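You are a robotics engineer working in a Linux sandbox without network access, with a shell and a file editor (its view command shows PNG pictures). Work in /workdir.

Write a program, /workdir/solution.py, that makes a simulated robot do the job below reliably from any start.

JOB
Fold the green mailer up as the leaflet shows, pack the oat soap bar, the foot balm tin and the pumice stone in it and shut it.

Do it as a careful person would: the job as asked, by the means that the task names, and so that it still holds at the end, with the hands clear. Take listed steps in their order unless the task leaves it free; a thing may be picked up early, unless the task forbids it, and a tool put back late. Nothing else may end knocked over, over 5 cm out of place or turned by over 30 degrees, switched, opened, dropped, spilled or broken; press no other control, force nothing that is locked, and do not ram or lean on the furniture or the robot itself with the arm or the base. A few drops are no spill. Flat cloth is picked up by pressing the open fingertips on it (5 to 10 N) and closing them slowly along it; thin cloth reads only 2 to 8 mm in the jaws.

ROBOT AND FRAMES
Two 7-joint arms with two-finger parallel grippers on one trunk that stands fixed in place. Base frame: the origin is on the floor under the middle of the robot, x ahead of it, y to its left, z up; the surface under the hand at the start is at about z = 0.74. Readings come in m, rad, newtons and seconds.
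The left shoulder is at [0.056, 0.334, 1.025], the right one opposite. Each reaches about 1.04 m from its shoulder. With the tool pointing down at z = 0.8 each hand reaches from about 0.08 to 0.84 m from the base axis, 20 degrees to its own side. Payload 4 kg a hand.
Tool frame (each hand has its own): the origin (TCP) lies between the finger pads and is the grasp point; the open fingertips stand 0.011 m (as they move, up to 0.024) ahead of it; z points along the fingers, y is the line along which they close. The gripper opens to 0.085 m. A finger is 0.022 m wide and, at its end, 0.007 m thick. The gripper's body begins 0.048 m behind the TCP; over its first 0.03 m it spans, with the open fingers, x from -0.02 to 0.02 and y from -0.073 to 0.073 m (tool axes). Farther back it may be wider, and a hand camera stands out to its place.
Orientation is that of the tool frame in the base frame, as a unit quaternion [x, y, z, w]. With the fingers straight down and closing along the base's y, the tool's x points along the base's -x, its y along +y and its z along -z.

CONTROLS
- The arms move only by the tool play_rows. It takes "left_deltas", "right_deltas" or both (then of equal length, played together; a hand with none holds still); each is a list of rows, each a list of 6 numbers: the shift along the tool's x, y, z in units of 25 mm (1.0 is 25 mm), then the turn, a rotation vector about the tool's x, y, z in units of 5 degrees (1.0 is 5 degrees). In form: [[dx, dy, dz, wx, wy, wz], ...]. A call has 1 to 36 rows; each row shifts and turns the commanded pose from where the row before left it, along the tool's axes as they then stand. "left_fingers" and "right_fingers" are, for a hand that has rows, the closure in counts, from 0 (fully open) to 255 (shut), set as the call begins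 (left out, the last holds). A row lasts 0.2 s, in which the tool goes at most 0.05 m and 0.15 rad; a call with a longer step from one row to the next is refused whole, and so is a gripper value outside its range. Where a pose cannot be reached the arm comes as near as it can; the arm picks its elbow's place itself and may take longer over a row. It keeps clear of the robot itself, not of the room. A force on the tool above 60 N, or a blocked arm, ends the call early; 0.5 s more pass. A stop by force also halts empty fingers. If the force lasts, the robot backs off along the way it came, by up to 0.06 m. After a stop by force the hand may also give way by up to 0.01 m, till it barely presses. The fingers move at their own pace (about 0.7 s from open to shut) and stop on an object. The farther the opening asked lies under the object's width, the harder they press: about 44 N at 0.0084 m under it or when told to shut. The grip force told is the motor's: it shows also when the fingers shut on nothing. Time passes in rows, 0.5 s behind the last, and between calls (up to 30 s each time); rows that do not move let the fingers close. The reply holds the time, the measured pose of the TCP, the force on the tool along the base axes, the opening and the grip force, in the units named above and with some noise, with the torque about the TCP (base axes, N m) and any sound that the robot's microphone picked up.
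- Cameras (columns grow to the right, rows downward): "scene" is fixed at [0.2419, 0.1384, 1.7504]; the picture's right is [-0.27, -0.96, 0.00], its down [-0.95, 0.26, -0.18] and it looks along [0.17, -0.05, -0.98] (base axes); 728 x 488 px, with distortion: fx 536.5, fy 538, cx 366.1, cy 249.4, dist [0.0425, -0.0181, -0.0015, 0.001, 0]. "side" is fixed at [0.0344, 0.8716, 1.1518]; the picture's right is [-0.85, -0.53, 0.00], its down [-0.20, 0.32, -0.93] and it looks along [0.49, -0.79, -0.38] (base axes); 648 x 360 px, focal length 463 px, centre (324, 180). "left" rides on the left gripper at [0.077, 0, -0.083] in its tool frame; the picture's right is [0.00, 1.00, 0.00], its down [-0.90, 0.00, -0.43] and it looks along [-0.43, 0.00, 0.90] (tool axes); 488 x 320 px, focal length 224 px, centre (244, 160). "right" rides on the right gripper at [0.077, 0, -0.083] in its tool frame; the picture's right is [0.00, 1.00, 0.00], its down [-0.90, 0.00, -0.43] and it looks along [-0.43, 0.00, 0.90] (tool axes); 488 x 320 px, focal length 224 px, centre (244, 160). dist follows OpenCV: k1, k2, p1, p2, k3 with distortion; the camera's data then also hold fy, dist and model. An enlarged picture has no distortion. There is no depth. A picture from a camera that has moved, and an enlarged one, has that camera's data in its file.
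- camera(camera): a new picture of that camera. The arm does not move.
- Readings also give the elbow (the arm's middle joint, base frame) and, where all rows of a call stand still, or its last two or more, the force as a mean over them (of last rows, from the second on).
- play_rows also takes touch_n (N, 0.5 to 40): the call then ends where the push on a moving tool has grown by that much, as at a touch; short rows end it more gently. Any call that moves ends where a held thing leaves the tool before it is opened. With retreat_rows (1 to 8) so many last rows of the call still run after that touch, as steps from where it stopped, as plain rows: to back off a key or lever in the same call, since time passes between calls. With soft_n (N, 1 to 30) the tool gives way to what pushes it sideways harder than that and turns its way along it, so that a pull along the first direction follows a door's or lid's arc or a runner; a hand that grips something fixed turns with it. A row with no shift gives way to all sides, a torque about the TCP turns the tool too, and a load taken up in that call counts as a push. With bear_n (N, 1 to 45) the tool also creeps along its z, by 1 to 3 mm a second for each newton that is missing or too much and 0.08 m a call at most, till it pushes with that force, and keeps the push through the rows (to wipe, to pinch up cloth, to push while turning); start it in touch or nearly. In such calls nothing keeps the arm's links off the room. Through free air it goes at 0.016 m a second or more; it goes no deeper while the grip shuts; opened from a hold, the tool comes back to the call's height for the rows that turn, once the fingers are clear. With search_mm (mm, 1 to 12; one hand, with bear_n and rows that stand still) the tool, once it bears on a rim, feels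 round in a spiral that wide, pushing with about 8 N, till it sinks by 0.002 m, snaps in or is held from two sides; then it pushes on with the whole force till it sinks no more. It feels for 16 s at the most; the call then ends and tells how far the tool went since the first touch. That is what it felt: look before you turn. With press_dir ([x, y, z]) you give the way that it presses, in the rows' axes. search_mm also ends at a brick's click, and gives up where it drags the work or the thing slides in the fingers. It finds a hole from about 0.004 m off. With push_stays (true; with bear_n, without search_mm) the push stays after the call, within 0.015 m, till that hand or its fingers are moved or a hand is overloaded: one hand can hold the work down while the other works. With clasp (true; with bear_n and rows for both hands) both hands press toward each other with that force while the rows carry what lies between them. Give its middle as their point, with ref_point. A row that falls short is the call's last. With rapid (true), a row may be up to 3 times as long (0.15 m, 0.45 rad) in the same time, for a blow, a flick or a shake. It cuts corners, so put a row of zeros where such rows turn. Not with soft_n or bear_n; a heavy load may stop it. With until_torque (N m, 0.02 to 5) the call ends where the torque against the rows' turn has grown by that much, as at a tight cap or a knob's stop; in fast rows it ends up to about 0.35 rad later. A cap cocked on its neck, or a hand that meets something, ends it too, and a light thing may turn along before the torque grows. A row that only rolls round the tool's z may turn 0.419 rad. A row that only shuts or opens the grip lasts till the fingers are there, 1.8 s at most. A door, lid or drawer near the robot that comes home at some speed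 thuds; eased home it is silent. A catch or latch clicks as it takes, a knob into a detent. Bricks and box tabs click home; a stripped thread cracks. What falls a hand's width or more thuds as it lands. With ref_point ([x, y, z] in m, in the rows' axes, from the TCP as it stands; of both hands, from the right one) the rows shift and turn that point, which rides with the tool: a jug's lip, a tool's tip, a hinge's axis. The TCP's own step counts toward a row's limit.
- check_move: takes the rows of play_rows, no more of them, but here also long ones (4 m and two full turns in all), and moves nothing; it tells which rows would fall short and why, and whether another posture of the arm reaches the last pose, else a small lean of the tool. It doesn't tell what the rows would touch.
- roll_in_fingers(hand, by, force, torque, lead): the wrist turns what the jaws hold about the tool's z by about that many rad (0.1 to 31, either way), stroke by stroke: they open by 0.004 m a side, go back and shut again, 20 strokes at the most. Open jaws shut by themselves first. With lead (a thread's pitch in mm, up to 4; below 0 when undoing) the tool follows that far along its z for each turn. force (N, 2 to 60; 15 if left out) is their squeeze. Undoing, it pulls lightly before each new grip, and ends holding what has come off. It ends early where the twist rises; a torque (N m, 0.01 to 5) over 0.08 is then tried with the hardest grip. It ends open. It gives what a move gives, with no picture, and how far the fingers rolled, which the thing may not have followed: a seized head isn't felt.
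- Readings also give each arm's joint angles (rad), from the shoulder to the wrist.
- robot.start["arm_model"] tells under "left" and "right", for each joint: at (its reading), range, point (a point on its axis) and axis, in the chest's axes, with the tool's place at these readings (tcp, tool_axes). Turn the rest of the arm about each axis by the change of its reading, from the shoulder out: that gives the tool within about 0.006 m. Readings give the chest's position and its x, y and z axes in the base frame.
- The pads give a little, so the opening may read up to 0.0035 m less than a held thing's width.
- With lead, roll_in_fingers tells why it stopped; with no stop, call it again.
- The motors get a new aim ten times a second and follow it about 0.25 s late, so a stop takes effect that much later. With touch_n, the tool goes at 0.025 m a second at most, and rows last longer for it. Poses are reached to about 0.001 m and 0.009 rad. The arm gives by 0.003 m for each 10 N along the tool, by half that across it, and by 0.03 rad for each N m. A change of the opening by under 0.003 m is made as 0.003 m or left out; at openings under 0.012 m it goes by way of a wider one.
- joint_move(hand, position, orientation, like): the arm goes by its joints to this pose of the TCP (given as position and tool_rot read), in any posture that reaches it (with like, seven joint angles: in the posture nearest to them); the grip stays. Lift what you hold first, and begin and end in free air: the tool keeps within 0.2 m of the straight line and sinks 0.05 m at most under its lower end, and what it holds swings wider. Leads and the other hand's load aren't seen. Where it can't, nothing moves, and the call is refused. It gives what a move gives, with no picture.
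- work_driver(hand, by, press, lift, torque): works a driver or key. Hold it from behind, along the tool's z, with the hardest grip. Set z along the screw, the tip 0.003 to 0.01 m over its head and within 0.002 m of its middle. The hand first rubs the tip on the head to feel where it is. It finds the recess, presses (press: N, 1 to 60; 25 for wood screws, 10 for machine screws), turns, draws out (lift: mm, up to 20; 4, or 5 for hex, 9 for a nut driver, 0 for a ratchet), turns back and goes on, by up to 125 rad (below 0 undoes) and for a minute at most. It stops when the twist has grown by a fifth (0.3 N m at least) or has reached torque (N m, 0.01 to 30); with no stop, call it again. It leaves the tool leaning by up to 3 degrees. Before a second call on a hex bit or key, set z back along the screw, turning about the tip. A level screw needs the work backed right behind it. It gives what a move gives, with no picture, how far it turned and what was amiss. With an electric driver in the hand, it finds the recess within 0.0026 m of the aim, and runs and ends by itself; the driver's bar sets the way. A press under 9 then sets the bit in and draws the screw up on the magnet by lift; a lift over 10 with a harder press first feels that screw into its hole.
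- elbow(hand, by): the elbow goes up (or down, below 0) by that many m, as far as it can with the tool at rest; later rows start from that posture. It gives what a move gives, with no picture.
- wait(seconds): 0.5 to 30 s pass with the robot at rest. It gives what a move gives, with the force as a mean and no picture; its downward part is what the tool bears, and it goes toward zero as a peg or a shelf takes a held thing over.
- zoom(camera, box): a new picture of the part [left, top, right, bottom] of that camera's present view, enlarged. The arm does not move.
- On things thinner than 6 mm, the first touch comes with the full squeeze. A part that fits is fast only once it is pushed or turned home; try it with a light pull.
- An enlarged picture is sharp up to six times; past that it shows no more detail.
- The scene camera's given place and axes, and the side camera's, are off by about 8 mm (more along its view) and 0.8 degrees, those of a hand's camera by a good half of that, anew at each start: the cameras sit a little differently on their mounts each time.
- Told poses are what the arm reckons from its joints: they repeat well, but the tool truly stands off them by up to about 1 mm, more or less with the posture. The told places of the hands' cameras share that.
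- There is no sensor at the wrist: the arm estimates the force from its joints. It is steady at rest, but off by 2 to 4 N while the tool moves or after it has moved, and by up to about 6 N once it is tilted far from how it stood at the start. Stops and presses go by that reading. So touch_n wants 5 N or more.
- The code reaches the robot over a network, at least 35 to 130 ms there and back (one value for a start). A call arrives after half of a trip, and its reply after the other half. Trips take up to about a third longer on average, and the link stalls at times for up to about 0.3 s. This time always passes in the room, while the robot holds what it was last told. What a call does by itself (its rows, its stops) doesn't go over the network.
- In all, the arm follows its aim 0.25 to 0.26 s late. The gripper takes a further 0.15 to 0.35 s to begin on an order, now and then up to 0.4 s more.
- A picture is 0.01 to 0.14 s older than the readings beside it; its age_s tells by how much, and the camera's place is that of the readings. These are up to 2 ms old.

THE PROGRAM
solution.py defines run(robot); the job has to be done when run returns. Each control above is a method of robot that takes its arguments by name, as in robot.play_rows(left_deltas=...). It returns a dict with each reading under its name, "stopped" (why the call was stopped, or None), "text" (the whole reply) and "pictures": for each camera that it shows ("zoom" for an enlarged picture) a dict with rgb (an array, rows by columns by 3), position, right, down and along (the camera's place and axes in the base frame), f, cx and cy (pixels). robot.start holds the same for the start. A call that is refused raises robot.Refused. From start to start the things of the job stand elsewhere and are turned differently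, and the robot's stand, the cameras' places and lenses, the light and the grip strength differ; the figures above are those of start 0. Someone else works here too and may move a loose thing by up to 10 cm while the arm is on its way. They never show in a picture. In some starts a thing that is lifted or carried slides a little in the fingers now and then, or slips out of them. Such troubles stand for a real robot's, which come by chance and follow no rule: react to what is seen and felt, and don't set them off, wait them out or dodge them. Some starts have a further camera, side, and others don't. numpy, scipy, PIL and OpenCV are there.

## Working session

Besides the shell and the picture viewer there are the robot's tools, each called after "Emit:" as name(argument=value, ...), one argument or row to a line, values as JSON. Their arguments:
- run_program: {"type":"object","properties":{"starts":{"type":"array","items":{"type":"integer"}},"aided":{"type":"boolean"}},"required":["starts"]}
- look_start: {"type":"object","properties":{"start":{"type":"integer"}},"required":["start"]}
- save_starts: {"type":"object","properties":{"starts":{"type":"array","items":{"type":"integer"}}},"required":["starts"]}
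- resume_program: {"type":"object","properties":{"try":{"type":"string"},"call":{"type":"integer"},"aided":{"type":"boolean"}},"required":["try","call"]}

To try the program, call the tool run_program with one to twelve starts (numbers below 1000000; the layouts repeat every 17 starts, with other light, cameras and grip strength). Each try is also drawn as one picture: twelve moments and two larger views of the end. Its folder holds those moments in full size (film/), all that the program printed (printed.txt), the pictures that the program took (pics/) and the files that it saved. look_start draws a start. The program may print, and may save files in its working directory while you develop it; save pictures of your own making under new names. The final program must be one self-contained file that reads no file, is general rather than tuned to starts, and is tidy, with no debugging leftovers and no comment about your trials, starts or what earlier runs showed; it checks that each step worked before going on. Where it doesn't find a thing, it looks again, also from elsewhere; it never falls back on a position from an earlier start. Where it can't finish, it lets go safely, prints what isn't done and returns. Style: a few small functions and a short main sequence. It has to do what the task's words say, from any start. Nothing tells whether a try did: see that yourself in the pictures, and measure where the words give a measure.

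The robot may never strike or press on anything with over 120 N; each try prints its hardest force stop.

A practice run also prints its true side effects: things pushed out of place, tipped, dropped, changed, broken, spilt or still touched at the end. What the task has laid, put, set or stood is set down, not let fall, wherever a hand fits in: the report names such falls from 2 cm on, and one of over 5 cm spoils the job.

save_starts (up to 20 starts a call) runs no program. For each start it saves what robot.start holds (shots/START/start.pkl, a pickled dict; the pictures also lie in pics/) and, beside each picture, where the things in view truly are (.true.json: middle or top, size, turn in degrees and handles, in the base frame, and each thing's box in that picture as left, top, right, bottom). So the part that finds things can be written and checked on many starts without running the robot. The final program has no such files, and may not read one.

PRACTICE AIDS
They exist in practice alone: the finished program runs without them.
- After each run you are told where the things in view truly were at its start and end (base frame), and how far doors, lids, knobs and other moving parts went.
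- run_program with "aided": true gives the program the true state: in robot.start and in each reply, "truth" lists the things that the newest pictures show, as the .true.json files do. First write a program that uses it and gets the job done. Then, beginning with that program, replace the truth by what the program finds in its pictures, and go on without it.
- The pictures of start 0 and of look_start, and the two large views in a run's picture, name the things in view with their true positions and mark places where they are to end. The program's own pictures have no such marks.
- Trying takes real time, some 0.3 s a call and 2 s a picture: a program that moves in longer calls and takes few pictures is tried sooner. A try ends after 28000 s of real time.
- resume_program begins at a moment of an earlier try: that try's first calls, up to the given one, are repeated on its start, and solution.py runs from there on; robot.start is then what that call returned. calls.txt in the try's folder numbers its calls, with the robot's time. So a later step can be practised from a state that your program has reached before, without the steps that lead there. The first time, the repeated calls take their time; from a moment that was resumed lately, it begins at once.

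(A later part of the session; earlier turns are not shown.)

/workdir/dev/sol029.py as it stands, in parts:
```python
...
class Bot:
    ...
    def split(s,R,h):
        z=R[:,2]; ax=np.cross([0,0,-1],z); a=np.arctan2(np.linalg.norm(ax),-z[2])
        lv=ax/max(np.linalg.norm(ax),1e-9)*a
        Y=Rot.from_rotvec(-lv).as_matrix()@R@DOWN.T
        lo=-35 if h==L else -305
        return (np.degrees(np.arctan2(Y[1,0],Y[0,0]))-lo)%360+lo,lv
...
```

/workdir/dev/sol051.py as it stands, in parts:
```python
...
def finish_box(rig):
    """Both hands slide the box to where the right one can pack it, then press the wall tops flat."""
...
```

Emit:
resume_program(
  try="051_start121",
  call=133,
  aided=true,
)

```text
start 121: the program ran to its end; ended at 192 s after 0 calls; force stops 0; side effects: gift mailer right front ear is still touched; gift mailer right back ear is still touched; gift mailer left inner is still touched; picture: runs/054_start121/film.png
truly, at the start (base frame, m): green mailer middle [0.327, 0.173, 0.741], turned -98.0 degrees; oat soap bar middle [0.364, -0.155, 0.755], turned -71.0 degrees; green mailer inside top [0.331, 0.172, 0.743], turned -98.0 degrees; foot balm tin middle [0.437, -0.129, 0.754], turned -71.0 degrees; pumice stone middle [0.511, -0.103, 0.755], turned -71.0 degrees; gift tray middle [0.437, -0.129, 0.746], turned -71.0 degrees; green mailer left lid wing middle [0.504, 0.247, 0.741], turned to 0.0 degrees (shut 90.0, open 0.0); green mailer left back ear middle [0.423, 0.269, 0.741], turned to 0.0 degrees (shut 90.0, open 0.0); green mailer lid middle [0.49, 0.15, 0.741], turned to -0.0 degrees (shut 90.0, open 0.0); green mailer back wall middle [0.41, 0.161, 0.741], turned to -0.0 degrees (shut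 90.0, open 0.0); green mailer tuck flap middle [0.567, 0.14, 0.741], turned to -0.0 degrees (shut 90.0, open 0.0); green mailer left outer wall middle [0.343, 0.289, 0.741], turned to -0.0 degrees (shut 90.0, open 0.0); green mailer right lid wing middle [0.477, 0.053, 0.741], turned to 0.0 degrees (shut 90.0, open 0.0); green mailer left wall top middle [0.348, 0.321, 0.741], turned to 0.0 degrees (shut 90.0, open 0.0); green mailer left inner wall middle [0.352, 0.353, 0.741], turned to 0.0 degrees (shut 90.0, open 0.0); green mailer right back ear middle [0.393, 0.054, 0.741], turned to 0.0 degrees (shut 90.0, open 0.0)
truly, at the end (base frame, m): green mailer middle [0.447, 0.228, 0.741], turned -91.0 degrees; oat soap bar middle [0.364, -0.155, 0.755], turned -71.0 degrees; green mailer inside top [0.451, 0.228, 0.743], turned -91.0 degrees; foot balm tin middle [0.437, -0.129, 0.754], turned -71.0 degrees; pumice stone middle [0.511, -0.103, 0.755], turned -71.0 degrees; green mailer left inner wall middle [0.448, 0.288, 0.784], turned to 61.3 degrees (shut 90.0, open 0.0); green mailer left wall top middle [0.448, 0.313, 0.801], turned to 68.8 degrees (shut 90.0, open 0.0); green mailer right front ear middle [0.414, 0.143, 0.771], turned to 90.7 degrees (shut 90.0, open 0.0); green mailer left outer wall middle [0.448, 0.316, 0.771], turned to 90.0 degrees (shut 90.0, open 0.0); green mailer right back ear middle [0.476, 0.142, 0.769], turned to 90.6 degrees (shut 90.0, open 0.0); green mailer left front ear middle [0.416, 0.313, 0.771], turned to 89.5 degrees (shut 90.0, open 0.0); green mailer right outer wall middle [0.446, 0.11, 0.742], turned to 0.8 degrees (shut 90.0, open 0.0); green mailer left back ear middle [0.478, 0.312, 0.769], turned to 89.5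 degrees (shut 90.0, open 0.0); green mailer right wall top middle [0.445, 0.078, 0.742], turned to 0.4 degrees (shut 90.0, open 0.0); green mailer front wall middle [0.391, 0.228, 0.77], turned to 86.5 degrees (shut 90.0, open 0.0); green mailer back wall middle [0.5, 0.227, 0.771], turned to 91.5 degrees (shut 90.0, open 0.0)
truly, parts that move: green mailer left lid wing turns from 90 (shut) to 0 (open) degrees: 0 at the start, -0.3 to 0.2 on the way, 0.2 at the end; green mailer left back ear turns from 90 (shut) to 0 (open) degrees: 0 at the start, 0 to 91 on the way, 89.5 at the end; green mailer lid turns from 90 (shut) to 0 (open) degrees: -0 at the start, -0 to 0.1 on the way, 0.1 at the end; green mailer back wall turns from 90 (shut) to 0 (open) degrees: -0 at the start, -0 to 92.5 on the way, 91.5 at the end; green mailer tuck flap turns from 90 (shut) to 0 (open) degrees: -0 at the start, -0 to -0 on the way, -0 at the end; green mailer left outer wall turns from 90 (shut) to 0 (open) degrees: -0 at the start, -0 to 90 on the way, 90 at the end; green mailer right lid wing turns from 90 (shut) to 0 (open) degrees: 0 at the start, 0 to 0 on the way, 0 at the end; green mailer left wall top turns from 90 (shut) to 0 (open) degrees: 0 at the start, -4.1 to 68.9 on the way, 68.8 at the end
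{'left_position': [0.4392, 0.2927, 0.7923], 'left_finger_gap': 0.0552, 'left_gripper_force': 1.0, 'right_position': [0.4415, 0.1434, 0.7747], 'right_finger_gap': 0.0029, 'right_gripper_force': 36.9}
[('left inner wall', 61), ('left wall top', 69), ('right front ear', 91), ('left outer wall', 90), ('right back ear', 91), ('left front ear', 90), ('right outer wall', 1), ('left back ear', 90), ('right wall top', 0), ('front wall', 86), ('back wall', 92)]
```

Emit:
resume_program(
  try="051_start121",
  call=141,
  aided=true,
)

```text
start 121: the program ran to its end; ended at 203 s after 0 calls; force stops 0; side effects: gift mailer right front ear is still touched; gift mailer right back ear is still touched; gift mailer left side is still touched; gift mailer left inner is still touched; picture: runs/055_start121/film.png
truly, at the start (base frame, m): green mailer middle [0.327, 0.173, 0.741], turned -98.0 degrees; oat soap bar middle [0.364, -0.155, 0.755], turned -71.0 degrees; green mailer inside top [0.331, 0.172, 0.743], turned -98.0 degrees; foot balm tin middle [0.437, -0.129, 0.754], turned -71.0 degrees; pumice stone middle [0.511, -0.103, 0.755], turned -71.0 degrees; gift tray middle [0.437, -0.129, 0.746], turned -71.0 degrees; green mailer left lid wing middle [0.504, 0.247, 0.741], turned to 0.0 degrees (shut 90.0, open 0.0); green mailer left back ear middle [0.423, 0.269, 0.741], turned to 0.0 degrees (shut 90.0, open 0.0); green mailer lid middle [0.49, 0.15, 0.741], turned to -0.0 degrees (shut 90.0, open 0.0); green mailer back wall middle [0.41, 0.161, 0.741], turned to -0.0 degrees (shut 90.0, open 0.0); green mailer tuck flap middle [0.567, 0.14, 0.741], turned to -0.0 degrees (shut 90.0, open 0.0); green mailer left outer wall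 middle [0.343, 0.289, 0.741], turned to -0.0 degrees (shut 90.0, open 0.0); green mailer right lid wing middle [0.477, 0.053, 0.741], turned to 0.0 degrees (shut 90.0, open 0.0); green mailer left wall top middle [0.348, 0.321, 0.741], turned to 0.0 degrees (shut 90.0, open 0.0); green mailer left inner wall middle [0.352, 0.353, 0.741], turned to 0.0 degrees (shut 90.0, open 0.0); green mailer right back ear middle [0.393, 0.054, 0.741], turned to 0.0 degrees (shut 90.0, open 0.0)
truly, at the end (base frame, m): green mailer middle [0.448, 0.227, 0.742], turned -91.0 degrees; oat soap bar middle [0.364, -0.155, 0.755], turned -71.0 degrees; green mailer inside top [0.452, 0.226, 0.743], turned -91.0 degrees; foot balm tin middle [0.437, -0.129, 0.754], turned -71.0 degrees; pumice stone middle [0.511, -0.103, 0.755], turned -71.0 degrees; green mailer left inner wall middle [0.45, 0.308, 0.774], turned to 113.6 degrees (shut 90.0, open 0.0); green mailer left outer wall middle [0.45, 0.315, 0.771], turned to 90.2 degrees (shut 90.0, open 0.0); green mailer left front ear middle [0.418, 0.312, 0.771], turned to 89.7 degrees (shut 90.0, open 0.0); green mailer right front ear middle [0.414, 0.143, 0.771], turned to 90.9 degrees (shut 90.0, open 0.0); green mailer left wall top middle [0.45, 0.311, 0.801], turned to 66.2 degrees (shut 90.0, open 0.0); green mailer right back ear middle [0.476, 0.141, 0.769], turned to 90.8 degrees (shut 90.0, open 0.0); green mailer right outer wall middle [0.446, 0.109, 0.742], turned to 0.8 degrees (shut 90.0, open 0.0); green mailer right wall top middle [0.445, 0.077, 0.742], turned to 0.4 degrees (shut 90.0, open 0.0); green mailer front wall middle [0.392, 0.228, 0.77], turned to 86.4 degrees (shut 90.0, open 0.0); green mailer right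 lid wing middle [0.502, 0.127, 0.852], turned to 0.0 degrees (shut 90.0, open 0.0); green mailer back wall middle [0.501, 0.225, 0.771], turned to 91.4 degrees (shut 90.0, open 0.0)
truly, parts that move: green mailer left lid wing turns from 90 (shut) to 0 (open) degrees: 0 at the start, 0 to 2.9 on the way, 2.9 at the end; green mailer left back ear turns from 90 (shut) to 0 (open) degrees: 0 at the start, 0 to 89.7 on the way, 89.7 at the end; green mailer lid turns from 90 (shut) to 0 (open) degrees: -0 at the start, -0 to -0 on the way, -0 at the end; green mailer back wall turns from 90 (shut) to 0 (open) degrees: -0 at the start, -0 to 91.5 on the way, 91.4 at the end; green mailer tuck flap turns from 90 (shut) to 0 (open) degrees: -0 at the start, -0 to -0 on the way, -0 at the end; green mailer left outer wall turns from 90 (shut) to 0 (open) degrees: -0 at the start, -0 to 90.2 on the way, 90.2 at the end; green mailer right lid wing turns from 90 (shut) to 0 (open) degrees: 0 at the start, 0 to 0 on the way, 0 at the end; green mailer left wall top turns from 90 (shut) to 0 (open) degrees: 0 at the start, 0 to 71.7 on the way, 66.2 at the end
{'left_position': [0.4381, 0.312, 0.7725], 'left_finger_gap': 0.0091, 'left_gripper_force': 4.9, 'right_position': [0.4419, 0.1425, 0.7747], 'right_finger_gap': 0.0032, 'right_gripper_force': 36.9}
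[('left inner wall', 114), ('left outer wall', 90), ('left front ear', 90), ('right front ear', 91), ('left wall top', 66), ('right back ear', 91), ('left back ear', 90), ('right outer wall', 1), ('right wall top', 0), ('front wall', 86), ('right lid wing', 0)]
```

```bash
cd /workdir && cat > dev/rolls.py <<'E'
import sys,glob,re
for d in sorted(sum((glob.glob(f'/workdir/runs/{a}*') for a in sys.argv[1:]),[])):
    try: L=open(d+'/log.txt').read()
    except Exception: continue
    o=d.split('_start')[0][-3:]+'_'+d.split('_start')[1].ljust(3)
    for step,S,nxt in ('roll_left_wall','L','roll_right_wall'),('roll_right_wall','R','finish_box'):
        m=re.search(f'== {step}(.*?)(== {nxt}|$)',L,re.S)
        if not m: break
        ls=[l for l in m[1].split('\n') if 'roll_side' in l or 'click' in l][3:]; o+=' |'
        fb=[l for l in ls if 'front=' in l and 'back=' in l]
        if fb: o+=f" f{re.search(r'front=(\d+)',fb[-1])[1]} b{re.search(r'back=(\d+)',fb[-1])[1]}"
        for l in ls:
            if 'click' in l: o+='*'*l.count('click'); continue
            t=re.search(S+r't=(\d+)',l); g=re.search(r' g(\d+)/(\d+)',l); o+=f" {t[1] if t else '?'}"+(f'/{g[2]}N' if int(g[1])<11 else '')
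    m=re.search(r'== finish_box(.*?)(== |$)',L,re.S)
    if m: o+=' | fin '+str(m[1].count('click'))
    if '|' in o: print(o)
E
python3 dev/rolls.py 03[4-9] 04[0-9]
```

```text
034_12  | 99 99 99 89 82 79 77 77 80/0N** 80/1N 81/8N 81/9N 81 81/1N 82/15N 82/14N*
035_12  | 99 99 99 92 85 83 83 83 81/0N** 81/0N 82/5N 82/4N | 99 99 99 91 87 86 86 86 76 80/4N** 80/4N | fin 0
036_12  | f90 b86 99 99 99 90 73 70/14N 78 78 80/4N 80** 80 81/16N | f88 b87 99 99 99 86 72 76/5N 79 80 81/4N** | fin 0
037_1   | f90 b86 99 99 98 84 71 74/5N 79 80** 81/14N | 99 99 99 84 71 77/4N 80** 81 82/5N | fin 0
037_13  | f91 b88 100 99 98 82 75/4N 78/18N 80 80/1N 81/6N** | 100 99 99 81 81** 81 82/4N | fin 0
037_3   | f90 b86 99 99 99 85 72 73/5N 81** 81 81/3N | 99 99 99 82 70 73/4N 78 78 81/4N** | fin 0
037_4   | 99 99 99 83 71 75/5N 80** 80 81/3N | 99 99 99 83 70 78/4N 80** 80 81/5N | fin 0
037_9   | 90 90 89 80 77/2N 77/6N 79 79 80/20N** | 99 99 99 82 80/4N 80/3N** | fin 0
038_19  | f90 b87 99 99 99 84 70 76/37N 79 79 80/22N** | 99 99 99 81 81** 81/1N 81/22N | fin 0
038_22  | 99 99 99 86 72 79/4N 81** 81 81/15N | 99 99 99 85 71 75/5N 80 80** 82/14N | fin 0
038_23  | 99 99 99 86 74 79/3N 80** 80 81/11N | 99 99 99 85 73 78/3N 80** 80 81/3N | fin 0
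038_24  | f90 b87 99 99 99 83 70 71/13N 78 79 80/5N** | 99 99 99 82 80/3N** 80/3N | fin 0
038_25  | 99 99 99 82 79 80 81/17N** | 99 99 98 84 70 72/11N 78 80 80/17N** | fin 0
038_27  | f89 b87 99 99 99 80 78/6N 79/6N 81** 81 82/4N | 99 99 99 77 80/3N 80/6N** | fin 0
039_11  | f89 b88 99 99 99 82 72/8N 73/8N 77 78 79/6N | 82 83 85 78 74 75 76/25N 76 76 76/6N | fin 4
039_14  | f91 b89 99 99 99 85 72 74/18N 78 78 79/5N | 82 84 84 79 72/3N** 72/3N | fin 3
039_15  | f90 b87 99 99 98 84 70 72/6N 78 79 80/3N** | 99 99 99 82 70 77/4N 80** 81 82/20N | fin 0
039_16  | f88 b88 99 99 99 79 78/6N 78/6N 80** 81 82/25N | 99 99 99 76 73/9N 73/9N 77 79 80/26N** | fin 0
039_19  | f89 b86 99 99 99 84 70 76/6N 81** 81 81/22N | 99 99 99 82 80/4N 80/4N 80** 80 81/5N | fin 0
039_23  | 99 99 99 84 73 80/3N 80** 80 81/11N | 99 99 99 85 72 74/9N 78 78 80/11N | fin 2
039_25  | 99 99 99 84 80** 80 81/6N | 99 99 99 84 70 74/6N 79 80** 81/17N | fin 0
039_27  | f89 b88 100 99 99 83 75/6N 76/6N 81** 81 82/4N | 99 99 99 80 80 80 80** 82/4N | fin 0
040_0   | f88 b87 99 99 99 82 80 80 81/8N** | 99 99 99 82 70 73/5N 78 78 80/26N | fin 2
040_14  | f90 b88 99 99 99 85 71 74/6N 78 79 80/4N | 5 99 99 99 83 70 78/4N 79 79 81/3N** | fin 1
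040_2   | f87 b87 99 99 98 74 80** 81/24N | 99 99 99 81 74/7N 75/7N 80 81** 82/23N | fin 0
040_3   | f90 b85 95 95 95 82 70 72/4N 79 79 80/2N | 5 99 99 98 84 71 78/4N 80** 81 82/4N | fin 0
040_7   | 99 99 99 83 70 72/7N 78 78 79/7N | 83 85 86 79 70/1N 70 70/5N** | fin 2
040_8   | f88 b86 99 98 98 85 72 79/3N 80** 81 82/4N | 99 99 99 81 70 70 73/14N 77 77 78/12N | fin 2
042_103 | 99 99 99 80 70/5N 72/8N 78 79 80/24N | 5 99 99 98 71/12N 79 81/7N** | fin 0
042_105 | 82 83 84 79 70/18N 72/12N 72 72 73/3N | 79 82 82 78 71/2N 71 72/4N 71 71 72/4N | fin 4
049_111 | f90 b89 99 99 99 79 72/8N 72/8N 77 78 79/23N | 85 85 86 76 70/6N 70/6N 71 72 73/25N | fin 4
049_112 | f90 b89 99 99 99 83 71 76/5N 79 80 80/4N** | 100 99 99 83 81/1N** 81/0N 82/4N | fin 0
049_113 | f91 b88 99 99 99 80 80/1N** 81/13N | 99 99 99 83 81/2N** 81/5N | fin 0
049_114 | f90 b86 98 98 97 75 70 70 71/8N 76 77 78/6N | 81 82 83 76 73 74 74/24N 74 74 75/22N | fin 4
049_115 | f91 b87 99 99 99 86 73 71/13N 78 78 80/3N | 83 84 85 80 70 73/2N 74 74 75/4N | fin 4
049_116 | f90 b86 99 99 99 86 76 70/14N 77 78/1N 79/12N | 5 99 99 99 88 75 80/2N** | fin 0
049_117 | f89 b88 99 99 99 81 70 74/7N 78 79 80/25N** | 100 99 98 83 82** 82 82/5N | fin 0
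049_118 | f89 b87 99 99 99 72/9N 80 81/7N** | 99 99 98 79 82** 82 83/25N | fin 0
```

```bash
cd /workdir && wc -l src/*.py && cat src/a_model.py src/c_rig.py
```

```text
  118 src/a_model.py
  308 src/b_see.py
  173 src/c_rig.py
  316 src/d_fold.py
  337 src/e_pack.py
 1252 total
"""Fold a roll-end mailer, pack three things in it and shut it.

Lengths are in mm and angles in degrees. The box frame lies on the table under the middle of the
mailer's floor: x runs to the right wall, y towards the lid, z up. Sides are -1 (left) and +1 (right).
"""
import re
from collections import defaultdict, namedtuple

import cv2
import numpy as np
from scipy.spatial.transform import Rotation

LEFT, RIGHT = -1, 1
HAND = {LEFT: 'left', RIGHT: 'right'}
TABLE = 740.0
DOWN = np.diag([-1.0, 1.0, -1.0])
TIP = np.array([0, 0, 24.2])


class Failed(Exception):
    """A step did not work; the message tells what is left undone."""


# ---------------------------------------------------------------- geometry

def sin(a):
    return np.sin(np.radians(a))


def cos(a):
    return np.cos(np.radians(a))


def rot(axis, angle):
    c, s = cos(angle), sin(angle)
    return np.array({'x': [[1, 0, 0], [0, c, -s], [0, s, c]],
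                     'y': [[c, 0, s], [0, 1, 0], [-s, 0, c]],
                     'z': [[c, -s, 0], [s, c, 0], [0, 0, 1]]}[axis])


def aim(spin, front=0, right=0):
    """Fingers down and spun about the vertical, the wrist then leaning to the front and to the right."""
    return rot('x', front) @ rot('y', right) @ rot('z', spin) @ DOWN


def reach(gap):
    """How far the fingertips stand ahead of the TCP at this opening."""
    return np.sqrt(57.5 ** 2 - (gap / 2 - 5.5) ** 2) - 33


def mirrored(half):
    return half + [(-x, y) for x, y in half[::-1]]


def panels():
    """Each panel of the blank: (parent, axis of its crease, the crease's offset, outline when flat)."""
    notch = [(11 * sin(a), -112 + 11 * cos(a)) for a in (15, 45, 70, 90)]
    corner = [(50.3 + 22 * cos(a), 246.5 + 22 * sin(a)) for a in (0, 22, 45, 68, 90)]
    table = {'floor': (None, 'x', 0, mirrored([(88.3, -54.1), (88.3, 54.1)])),
             'front': ('floor', 'x', -54.1, mirrored(notch + [(85, -112), (85, -54.1)])),
             'back': ('floor', 'x', 54.1, mirrored([(85, 54.1), (85, 112)])),
             'lid': ('back', 'x', 112, mirrored([(77.2, 112), (77.2, 216.8)])),
             'tuck': ('lid', 'x', 216.8, mirrored([(72.3, 216.8)] + corner))}
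    ear = [(85, 57), (131, 57), (134.5, 61), (134.5, 94), (110, 108.5), (85, 110)]
    wing = [(77.2, 114), (86, 116), (97, 122), (110, 136), (125.5, 158), (125.5, 192.5), (77.2, 210)]
    inner = [(153, 51), (208.8, 48.3), (208.8, 38), (210.3, 37), (210.3, 20), (208.8, 19)]
    for s in HAND:
        for name, parent, outline in (
                ('front ear', 'front', [(x, -y) for x, y in ear]), ('back ear', 'back', ear), ('wing', 'lid', wing),
                ('outer', 'floor', [(88.3, -55.3), (146.2, -55.3), (146.2, 55.3), (88.3, 55.3)]),
                ('top', ('outer', s), [(146.2, -51.3), (153, -51.3), (153, 51.3), (146.2, 51.3)]),
                ('inner', ('top', s), inner + [(x, -y) for x, y in inner[::-1]])):
            table[name, s] = (parent, 'y', s * outline[0][0], [(s * x, y) for x, y in outline])
    return table


def rim_samples(spacing=7):
    """Places along every edge of the panels: the edge's two corners and the share of the way between them."""
    samples, first = [], 0
    for *_, outline in PANELS.values():
        for i in range(len(outline)):
            j = (i + 1) % len(outline)
            count = int(round(np.linalg.norm(np.subtract(outline[i], outline[j])) / spacing))
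            samples += [(first + i, first + j, [(k + 0.5) / count]) for k in range(count)]
        first += len(outline)
    return map(np.array, zip(*samples))


PANELS = panels()
RIM_FROM, RIM_TO, RIM_SHARE = rim_samples()


def box_frame(state):
    return np.array([state['x'], state['y'], TABLE]), rot('z', state['yaw'])


def slabs(state):
    """The mid-plane outline and the normal of each panel in the base frame, for a state that holds the
    mailer's x, y and yaw and the angle of each crease."""
    frames, found = {None: box_frame(state)}, []
    for name, (parent, axis, offset, outline) in PANELS.items():
        origin, R = frames[parent]
        pivot = np.array([0, offset, 1.5] if axis == 'x' else [offset, 0, 1.5])
        fold = rot(axis, state[name] * np.sign(offset) * (1 if axis == 'x' else -1))
        origin, R = frames[name] = origin + R @ (pivot - fold @ pivot), R @ fold
        found.append((np.array(outline) @ R[:, :2].T + origin + 1.5 * R[:, 2], R[:, 2]))
    return found


def gripper_hulls(gap):
    """Corner points of convex pieces that enclose a gripper, in its tool frame."""
    def block(x0, x1, y0, y1, z0, z1):
        return [(x, y, z) for x in (x0, x1) for y in (y0, y1) for z in (z0, z1)]
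    y, z = gap / 2, reach(gap)
    joint = block(-18, 18, y, y + 32, z - 54, z - 37)
    finger = [block(-11, 11, y, y + 13, z - 40, z), joint + block(-18, 18, 6, 66, -88, -68)]
    body = [block(-62, 40, -42, 42, -135, -85) + block(-20, 20, -35, 35, -70, -63), block(-45, 45, -45, 45, -330, -135)]
    return [np.array(h) * (1, s, 1) for h in finger for s in (-1, 1)] + [np.array(h) for h in body]


# ---------------------------------------------------------------- moving the hands

def pose(place, R, point=TIP):
    """The tool pose that puts a point of the tool at a place."""
    return np.array(place, float) - R @ point, R


def spin_and_lean(side, R):
    """A tool's turn about the vertical, within that wrist's own range, and its lean as a rotation vector."""
    axis = np.cross([0, 0, -1], R[:, 2])
    lean = axis / max(np.linalg.norm(axis), 1e-9) * np.arctan2(np.linalg.norm(axis), -R[2, 2])
    upright = Rotation.from_rotvec(-lean).as_matrix() @ R @ DOWN
    least = -60 if side == LEFT else -270
    return (np.degrees(np.arctan2(upright[1, 0], upright[0, 0])) - least) % 360 + least, lean


def fine_path(side, poses, step, turn):
    """The poses after the first, filled in so that none is more than a step and a turn from the one before."""
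    path = []
    for (p0, R0), (p1, R1) in zip(poses, poses[1:]):
        (spin0, lean0), (spin1, lean1) = spin_and_lean(side, R0), spin_and_lean(side, R1)
        angle = np.hypot(spin1 - spin0, np.degrees(np.linalg.norm(lean1 - lean0)))
        count = max(1, int(np.ceil(max(np.linalg.norm(p1 - p0) / step, angle / turn) - 1e-3)))
        while True:
            shares = np.arange(count + 1) / count
            turns = [Rotation.from_rotvec(lean0 + t * (lean1 - lean0)).as_matrix() @ aim(spin0 + t * (spin1 - spin0))
                     for t in shares]
            if max(Rotation.from_matrix(a.T @ b).magnitude() for a, b in zip(turns, turns[1:])) < 0.145:
                break
            count += 1
        path += [(p0 + t * (p1 - p0), R) for t, R in zip(shares[1:], turns[1:])]
    return path


def rows(poses):
    return [np.r_[R0.T @ (p1 - p0) / 25, Rotation.from_matrix(R0.T @ R1).as_rotvec(degrees=True) / 5].tolist()
            for (p0, R0), (p1, R1) in zip(poses, poses[1:])]


class Rig:
    """The two hands, moved by poses in the box frame, and what is known about the mailer."""

    def __init__(self, robot):
        self.robot, self.reply = robot, robot.start
        self.goal = {side: measured(self.reply, side) for side in HAND}
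        self.state = defaultdict(float)
        self.springy = set()
        self.table, self.clicks = None, 0

    def call(self, control, **arguments):
        """Uses one of the robot's controls and counts the clicks that are heard meanwhile."""
        reply = getattr(self.robot, control)(**arguments)
        self.clicks += ''.join(re.findall('heard:.*', reply['text'])).count('click')
        return reply

    def local(self, p, R):
        origin, B = box_frame(self.state)
        return B.T @ (p - origin), B.T @ R

    def world(self, p, R):
        origin, B = box_frame(self.state)
        return origin + B @ p, B @ R

    def shifted(self, side, x, y, z):
        p, R = self.local(*self.goal[side])
        return p + (x, y, z), R

    def gap(self, side):
        return 1000 * self.reply[HAND[side] + '_finger_gap']

    def posture(self, side, target):
        """Goes to a pose with the elbow out and the wrist in the middle of its range."""
        p, R = self.world(*target)
        spin = np.radians(spin_and_lean(side, R)[0])
        like = [-0.7, 1.2, -1.5, 2.1, 1.25, 1.35, 1.77 - spin] if side == LEFT else [0.5, 1.2, -1.2, 1.3, 1.1, 1.35, 1.57 + spin]
        self.reply = self.call('joint_move', hand=HAND[side], position=(p / 1000).tolist(), like=[float(q) for q in like],
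                               orientation=Rotation.from_matrix(R).as_quat().tolist())
        if self.reply['stopped']:
            self.goal[side] = measured(self.reply, side)
            raise Failed(self.reply['stopped'])
        self.goal[side] = p, R

    def set_elbow(self, side, swivel=76):
        """Swings an elbow that has drifted back to so many degrees outward from straight up."""
        shoulder, (p, R) = np.array([56, -334 * side, 1025]), measured(self.reply, side)
        outward = side * np.cross(p - 310 * R[:, 2] - shoulder, (0, 0, 1))
        upward = side * np.cross(outward, p - 310 * R[:, 2] - shoulder)
        outward, upward = outward / np.linalg.norm(outward), upward / np.linalg.norm(upward)
        out, up = np.array([outward, upward]) @ (1000 * np.array(self.reply[HAND[side] + '_elbow']) - shoulder)
        if out > 0 and abs(np.degrees(np.arctan2(out, up)) - swivel) > 8:
            self.reply = self.call('elbow', hand=HAND[side], by=(np.hypot(out, up) * cos(swivel) - up) * upward[2] / 1000)

    def move(self, ways, gaps=None, step=44, turn=8, still=0, **options):
        """Plays the hands' ways together. The openings are set as the move begins."""
        gaps = gaps or {}
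        ways = {side: [self.world(*p) for p in ways.get(side, [])] or [self.goal[side]] for side in {*ways, *gaps}}
        paths = {side: fine_path(side, [self.goal[side]] + way, step, turn) for side, way in ways.items()}
        count = max(map(len, paths.values())) + still
        paths = {side: path + path[-1:] * (count - len(path)) for side, path in paths.items()}
        fingers = {HAND[side] + '_fingers': round(255 * (1 - gap / 85)) for side, gap in gaps.items()}
        return self.play(paths, fingers, options)

    def play(self, paths, fingers, options, hitches=0):
        """Returns False if the move ended at a touch that was asked for."""
        deltas = {HAND[side] + '_deltas': rows([self.goal[side]] + path[:36]) for side, path in paths.items()}
        self.reply = self.call('play_rows', **deltas, **fingers, **options)
        stopped = self.reply['stopped'] or ''
        if stopped or 'out of reach' in self.reply['text']:
            self.goal.update({side: measured(self.reply, side) for side in HAND if side in paths or HAND[side] in stopped})
            if 'touch_n' in options and 'as was asked' in self.reply['text']:
                return False
            short = max(np.linalg.norm(path[-1][0] - self.goal[side][0]) for side, path in paths.items())
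            if not stopped and short < 2 + 3 * hitches:
                return True
            if hitches > 1 or stopped and 'left the tool' not in self.reply['text']:
                raise Failed(stopped or 'a pose is out of reach')
            row = re.search(r'stopped in row (\d+)', self.reply['text'])
            rest = {side: path[int(row[1]) - 1 if row else min(len(path), 36) - 1:] for side, path in paths.items()}
            paths = {side: fine_path(side, [self.goal[side]] + path, 45, 8.3) for side, path in rest.items()}
            count = max(map(len, paths.values()))
            return self.play({side: p[:1] * (count - len(p)) + p for side, p in paths.items()}, {}, options, hitches + 1)
        self.goal.update({side: path[:36][-1] for side, path in paths.items()})
        rest = {side: path[36:] for side, path in paths.items() if len(path) > 36}
        return self.play(rest, {}, options, hitches) if rest else True

    def go(self, side, way=(), gap=None, **options):
        return self.move({side: way}, None if gap is None else {side: gap}, **options)

    def views(self, sides=HAND):
        pictures = {side: self.call('camera', camera=HAND[side])['pictures'][HAND[side]] for side in sides}
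        return [View(side, picture, self.reply, self.state) for side, picture in pictures.items()]

    def settle(self, angles):
        """Notes creases that are held at known angles from now on."""
        self.state.update(angles)
        self.springy -= set(angles)

    def look(self, expected=None):
        """Finds the mailer's place and its free creases' angles anew; expected gives those that were just moved."""
        expected, views = expected or {}, self.views()
        self.springy |= set(expected)
        spread = {'x': 10, 'y': 10, 'yaw': 4, **{name: 15 if name in expected else 5 for name in self.springy}}
        guesses = [defaultdict(float, {**self.state, **angles}) for angles in ([expected, {}] if expected else [{}])]
        state, share = min((fit(views, guess, spread) for guess in guesses), key=lambda found: clash(views, found[0]))
        if share < 0.6:
            state, share = min((fit(views, guess, spread) for guess in likely_places(views, guesses[0])),
                               key=lambda found: clash(views, found[0]))
        if share < 0.4:
            raise Failed('the mailer is not seen as it should be')
        self.state = state

    def arrive(self, ways, gaps=None, swivel=76):
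        """Moves, looks, and follows the mailer if it is not where it was thought to be."""
        self.move(ways, gaps)
        for side in ways:
            self.set_elbow(side, swivel)
        self.look()
        for _ in range(3):
            if all(np.linalg.norm(self.world(*way[-1])[0] - self.goal[side][0]) < 10 for side, way in ways.items()):
                break
            self.move({side: way[-1:] for side, way in ways.items()})
            self.look()

    def let_go(self):
        """Frees whatever the hands hold and draws them back and up."""
        self.move({}, {side: min(self.gap(side) + 14, 85) for side in HAND}, still=2)
        ways = {}
        for side in HAND:
            p, R = self.local(*self.goal[side])
            ways[side] = [(p - 60 * R[:, 2], R), (p - 60 * R[:, 2] + (0, 0, max(0, 160 - p[2])), R)]
        self.move(ways, step=20)
```

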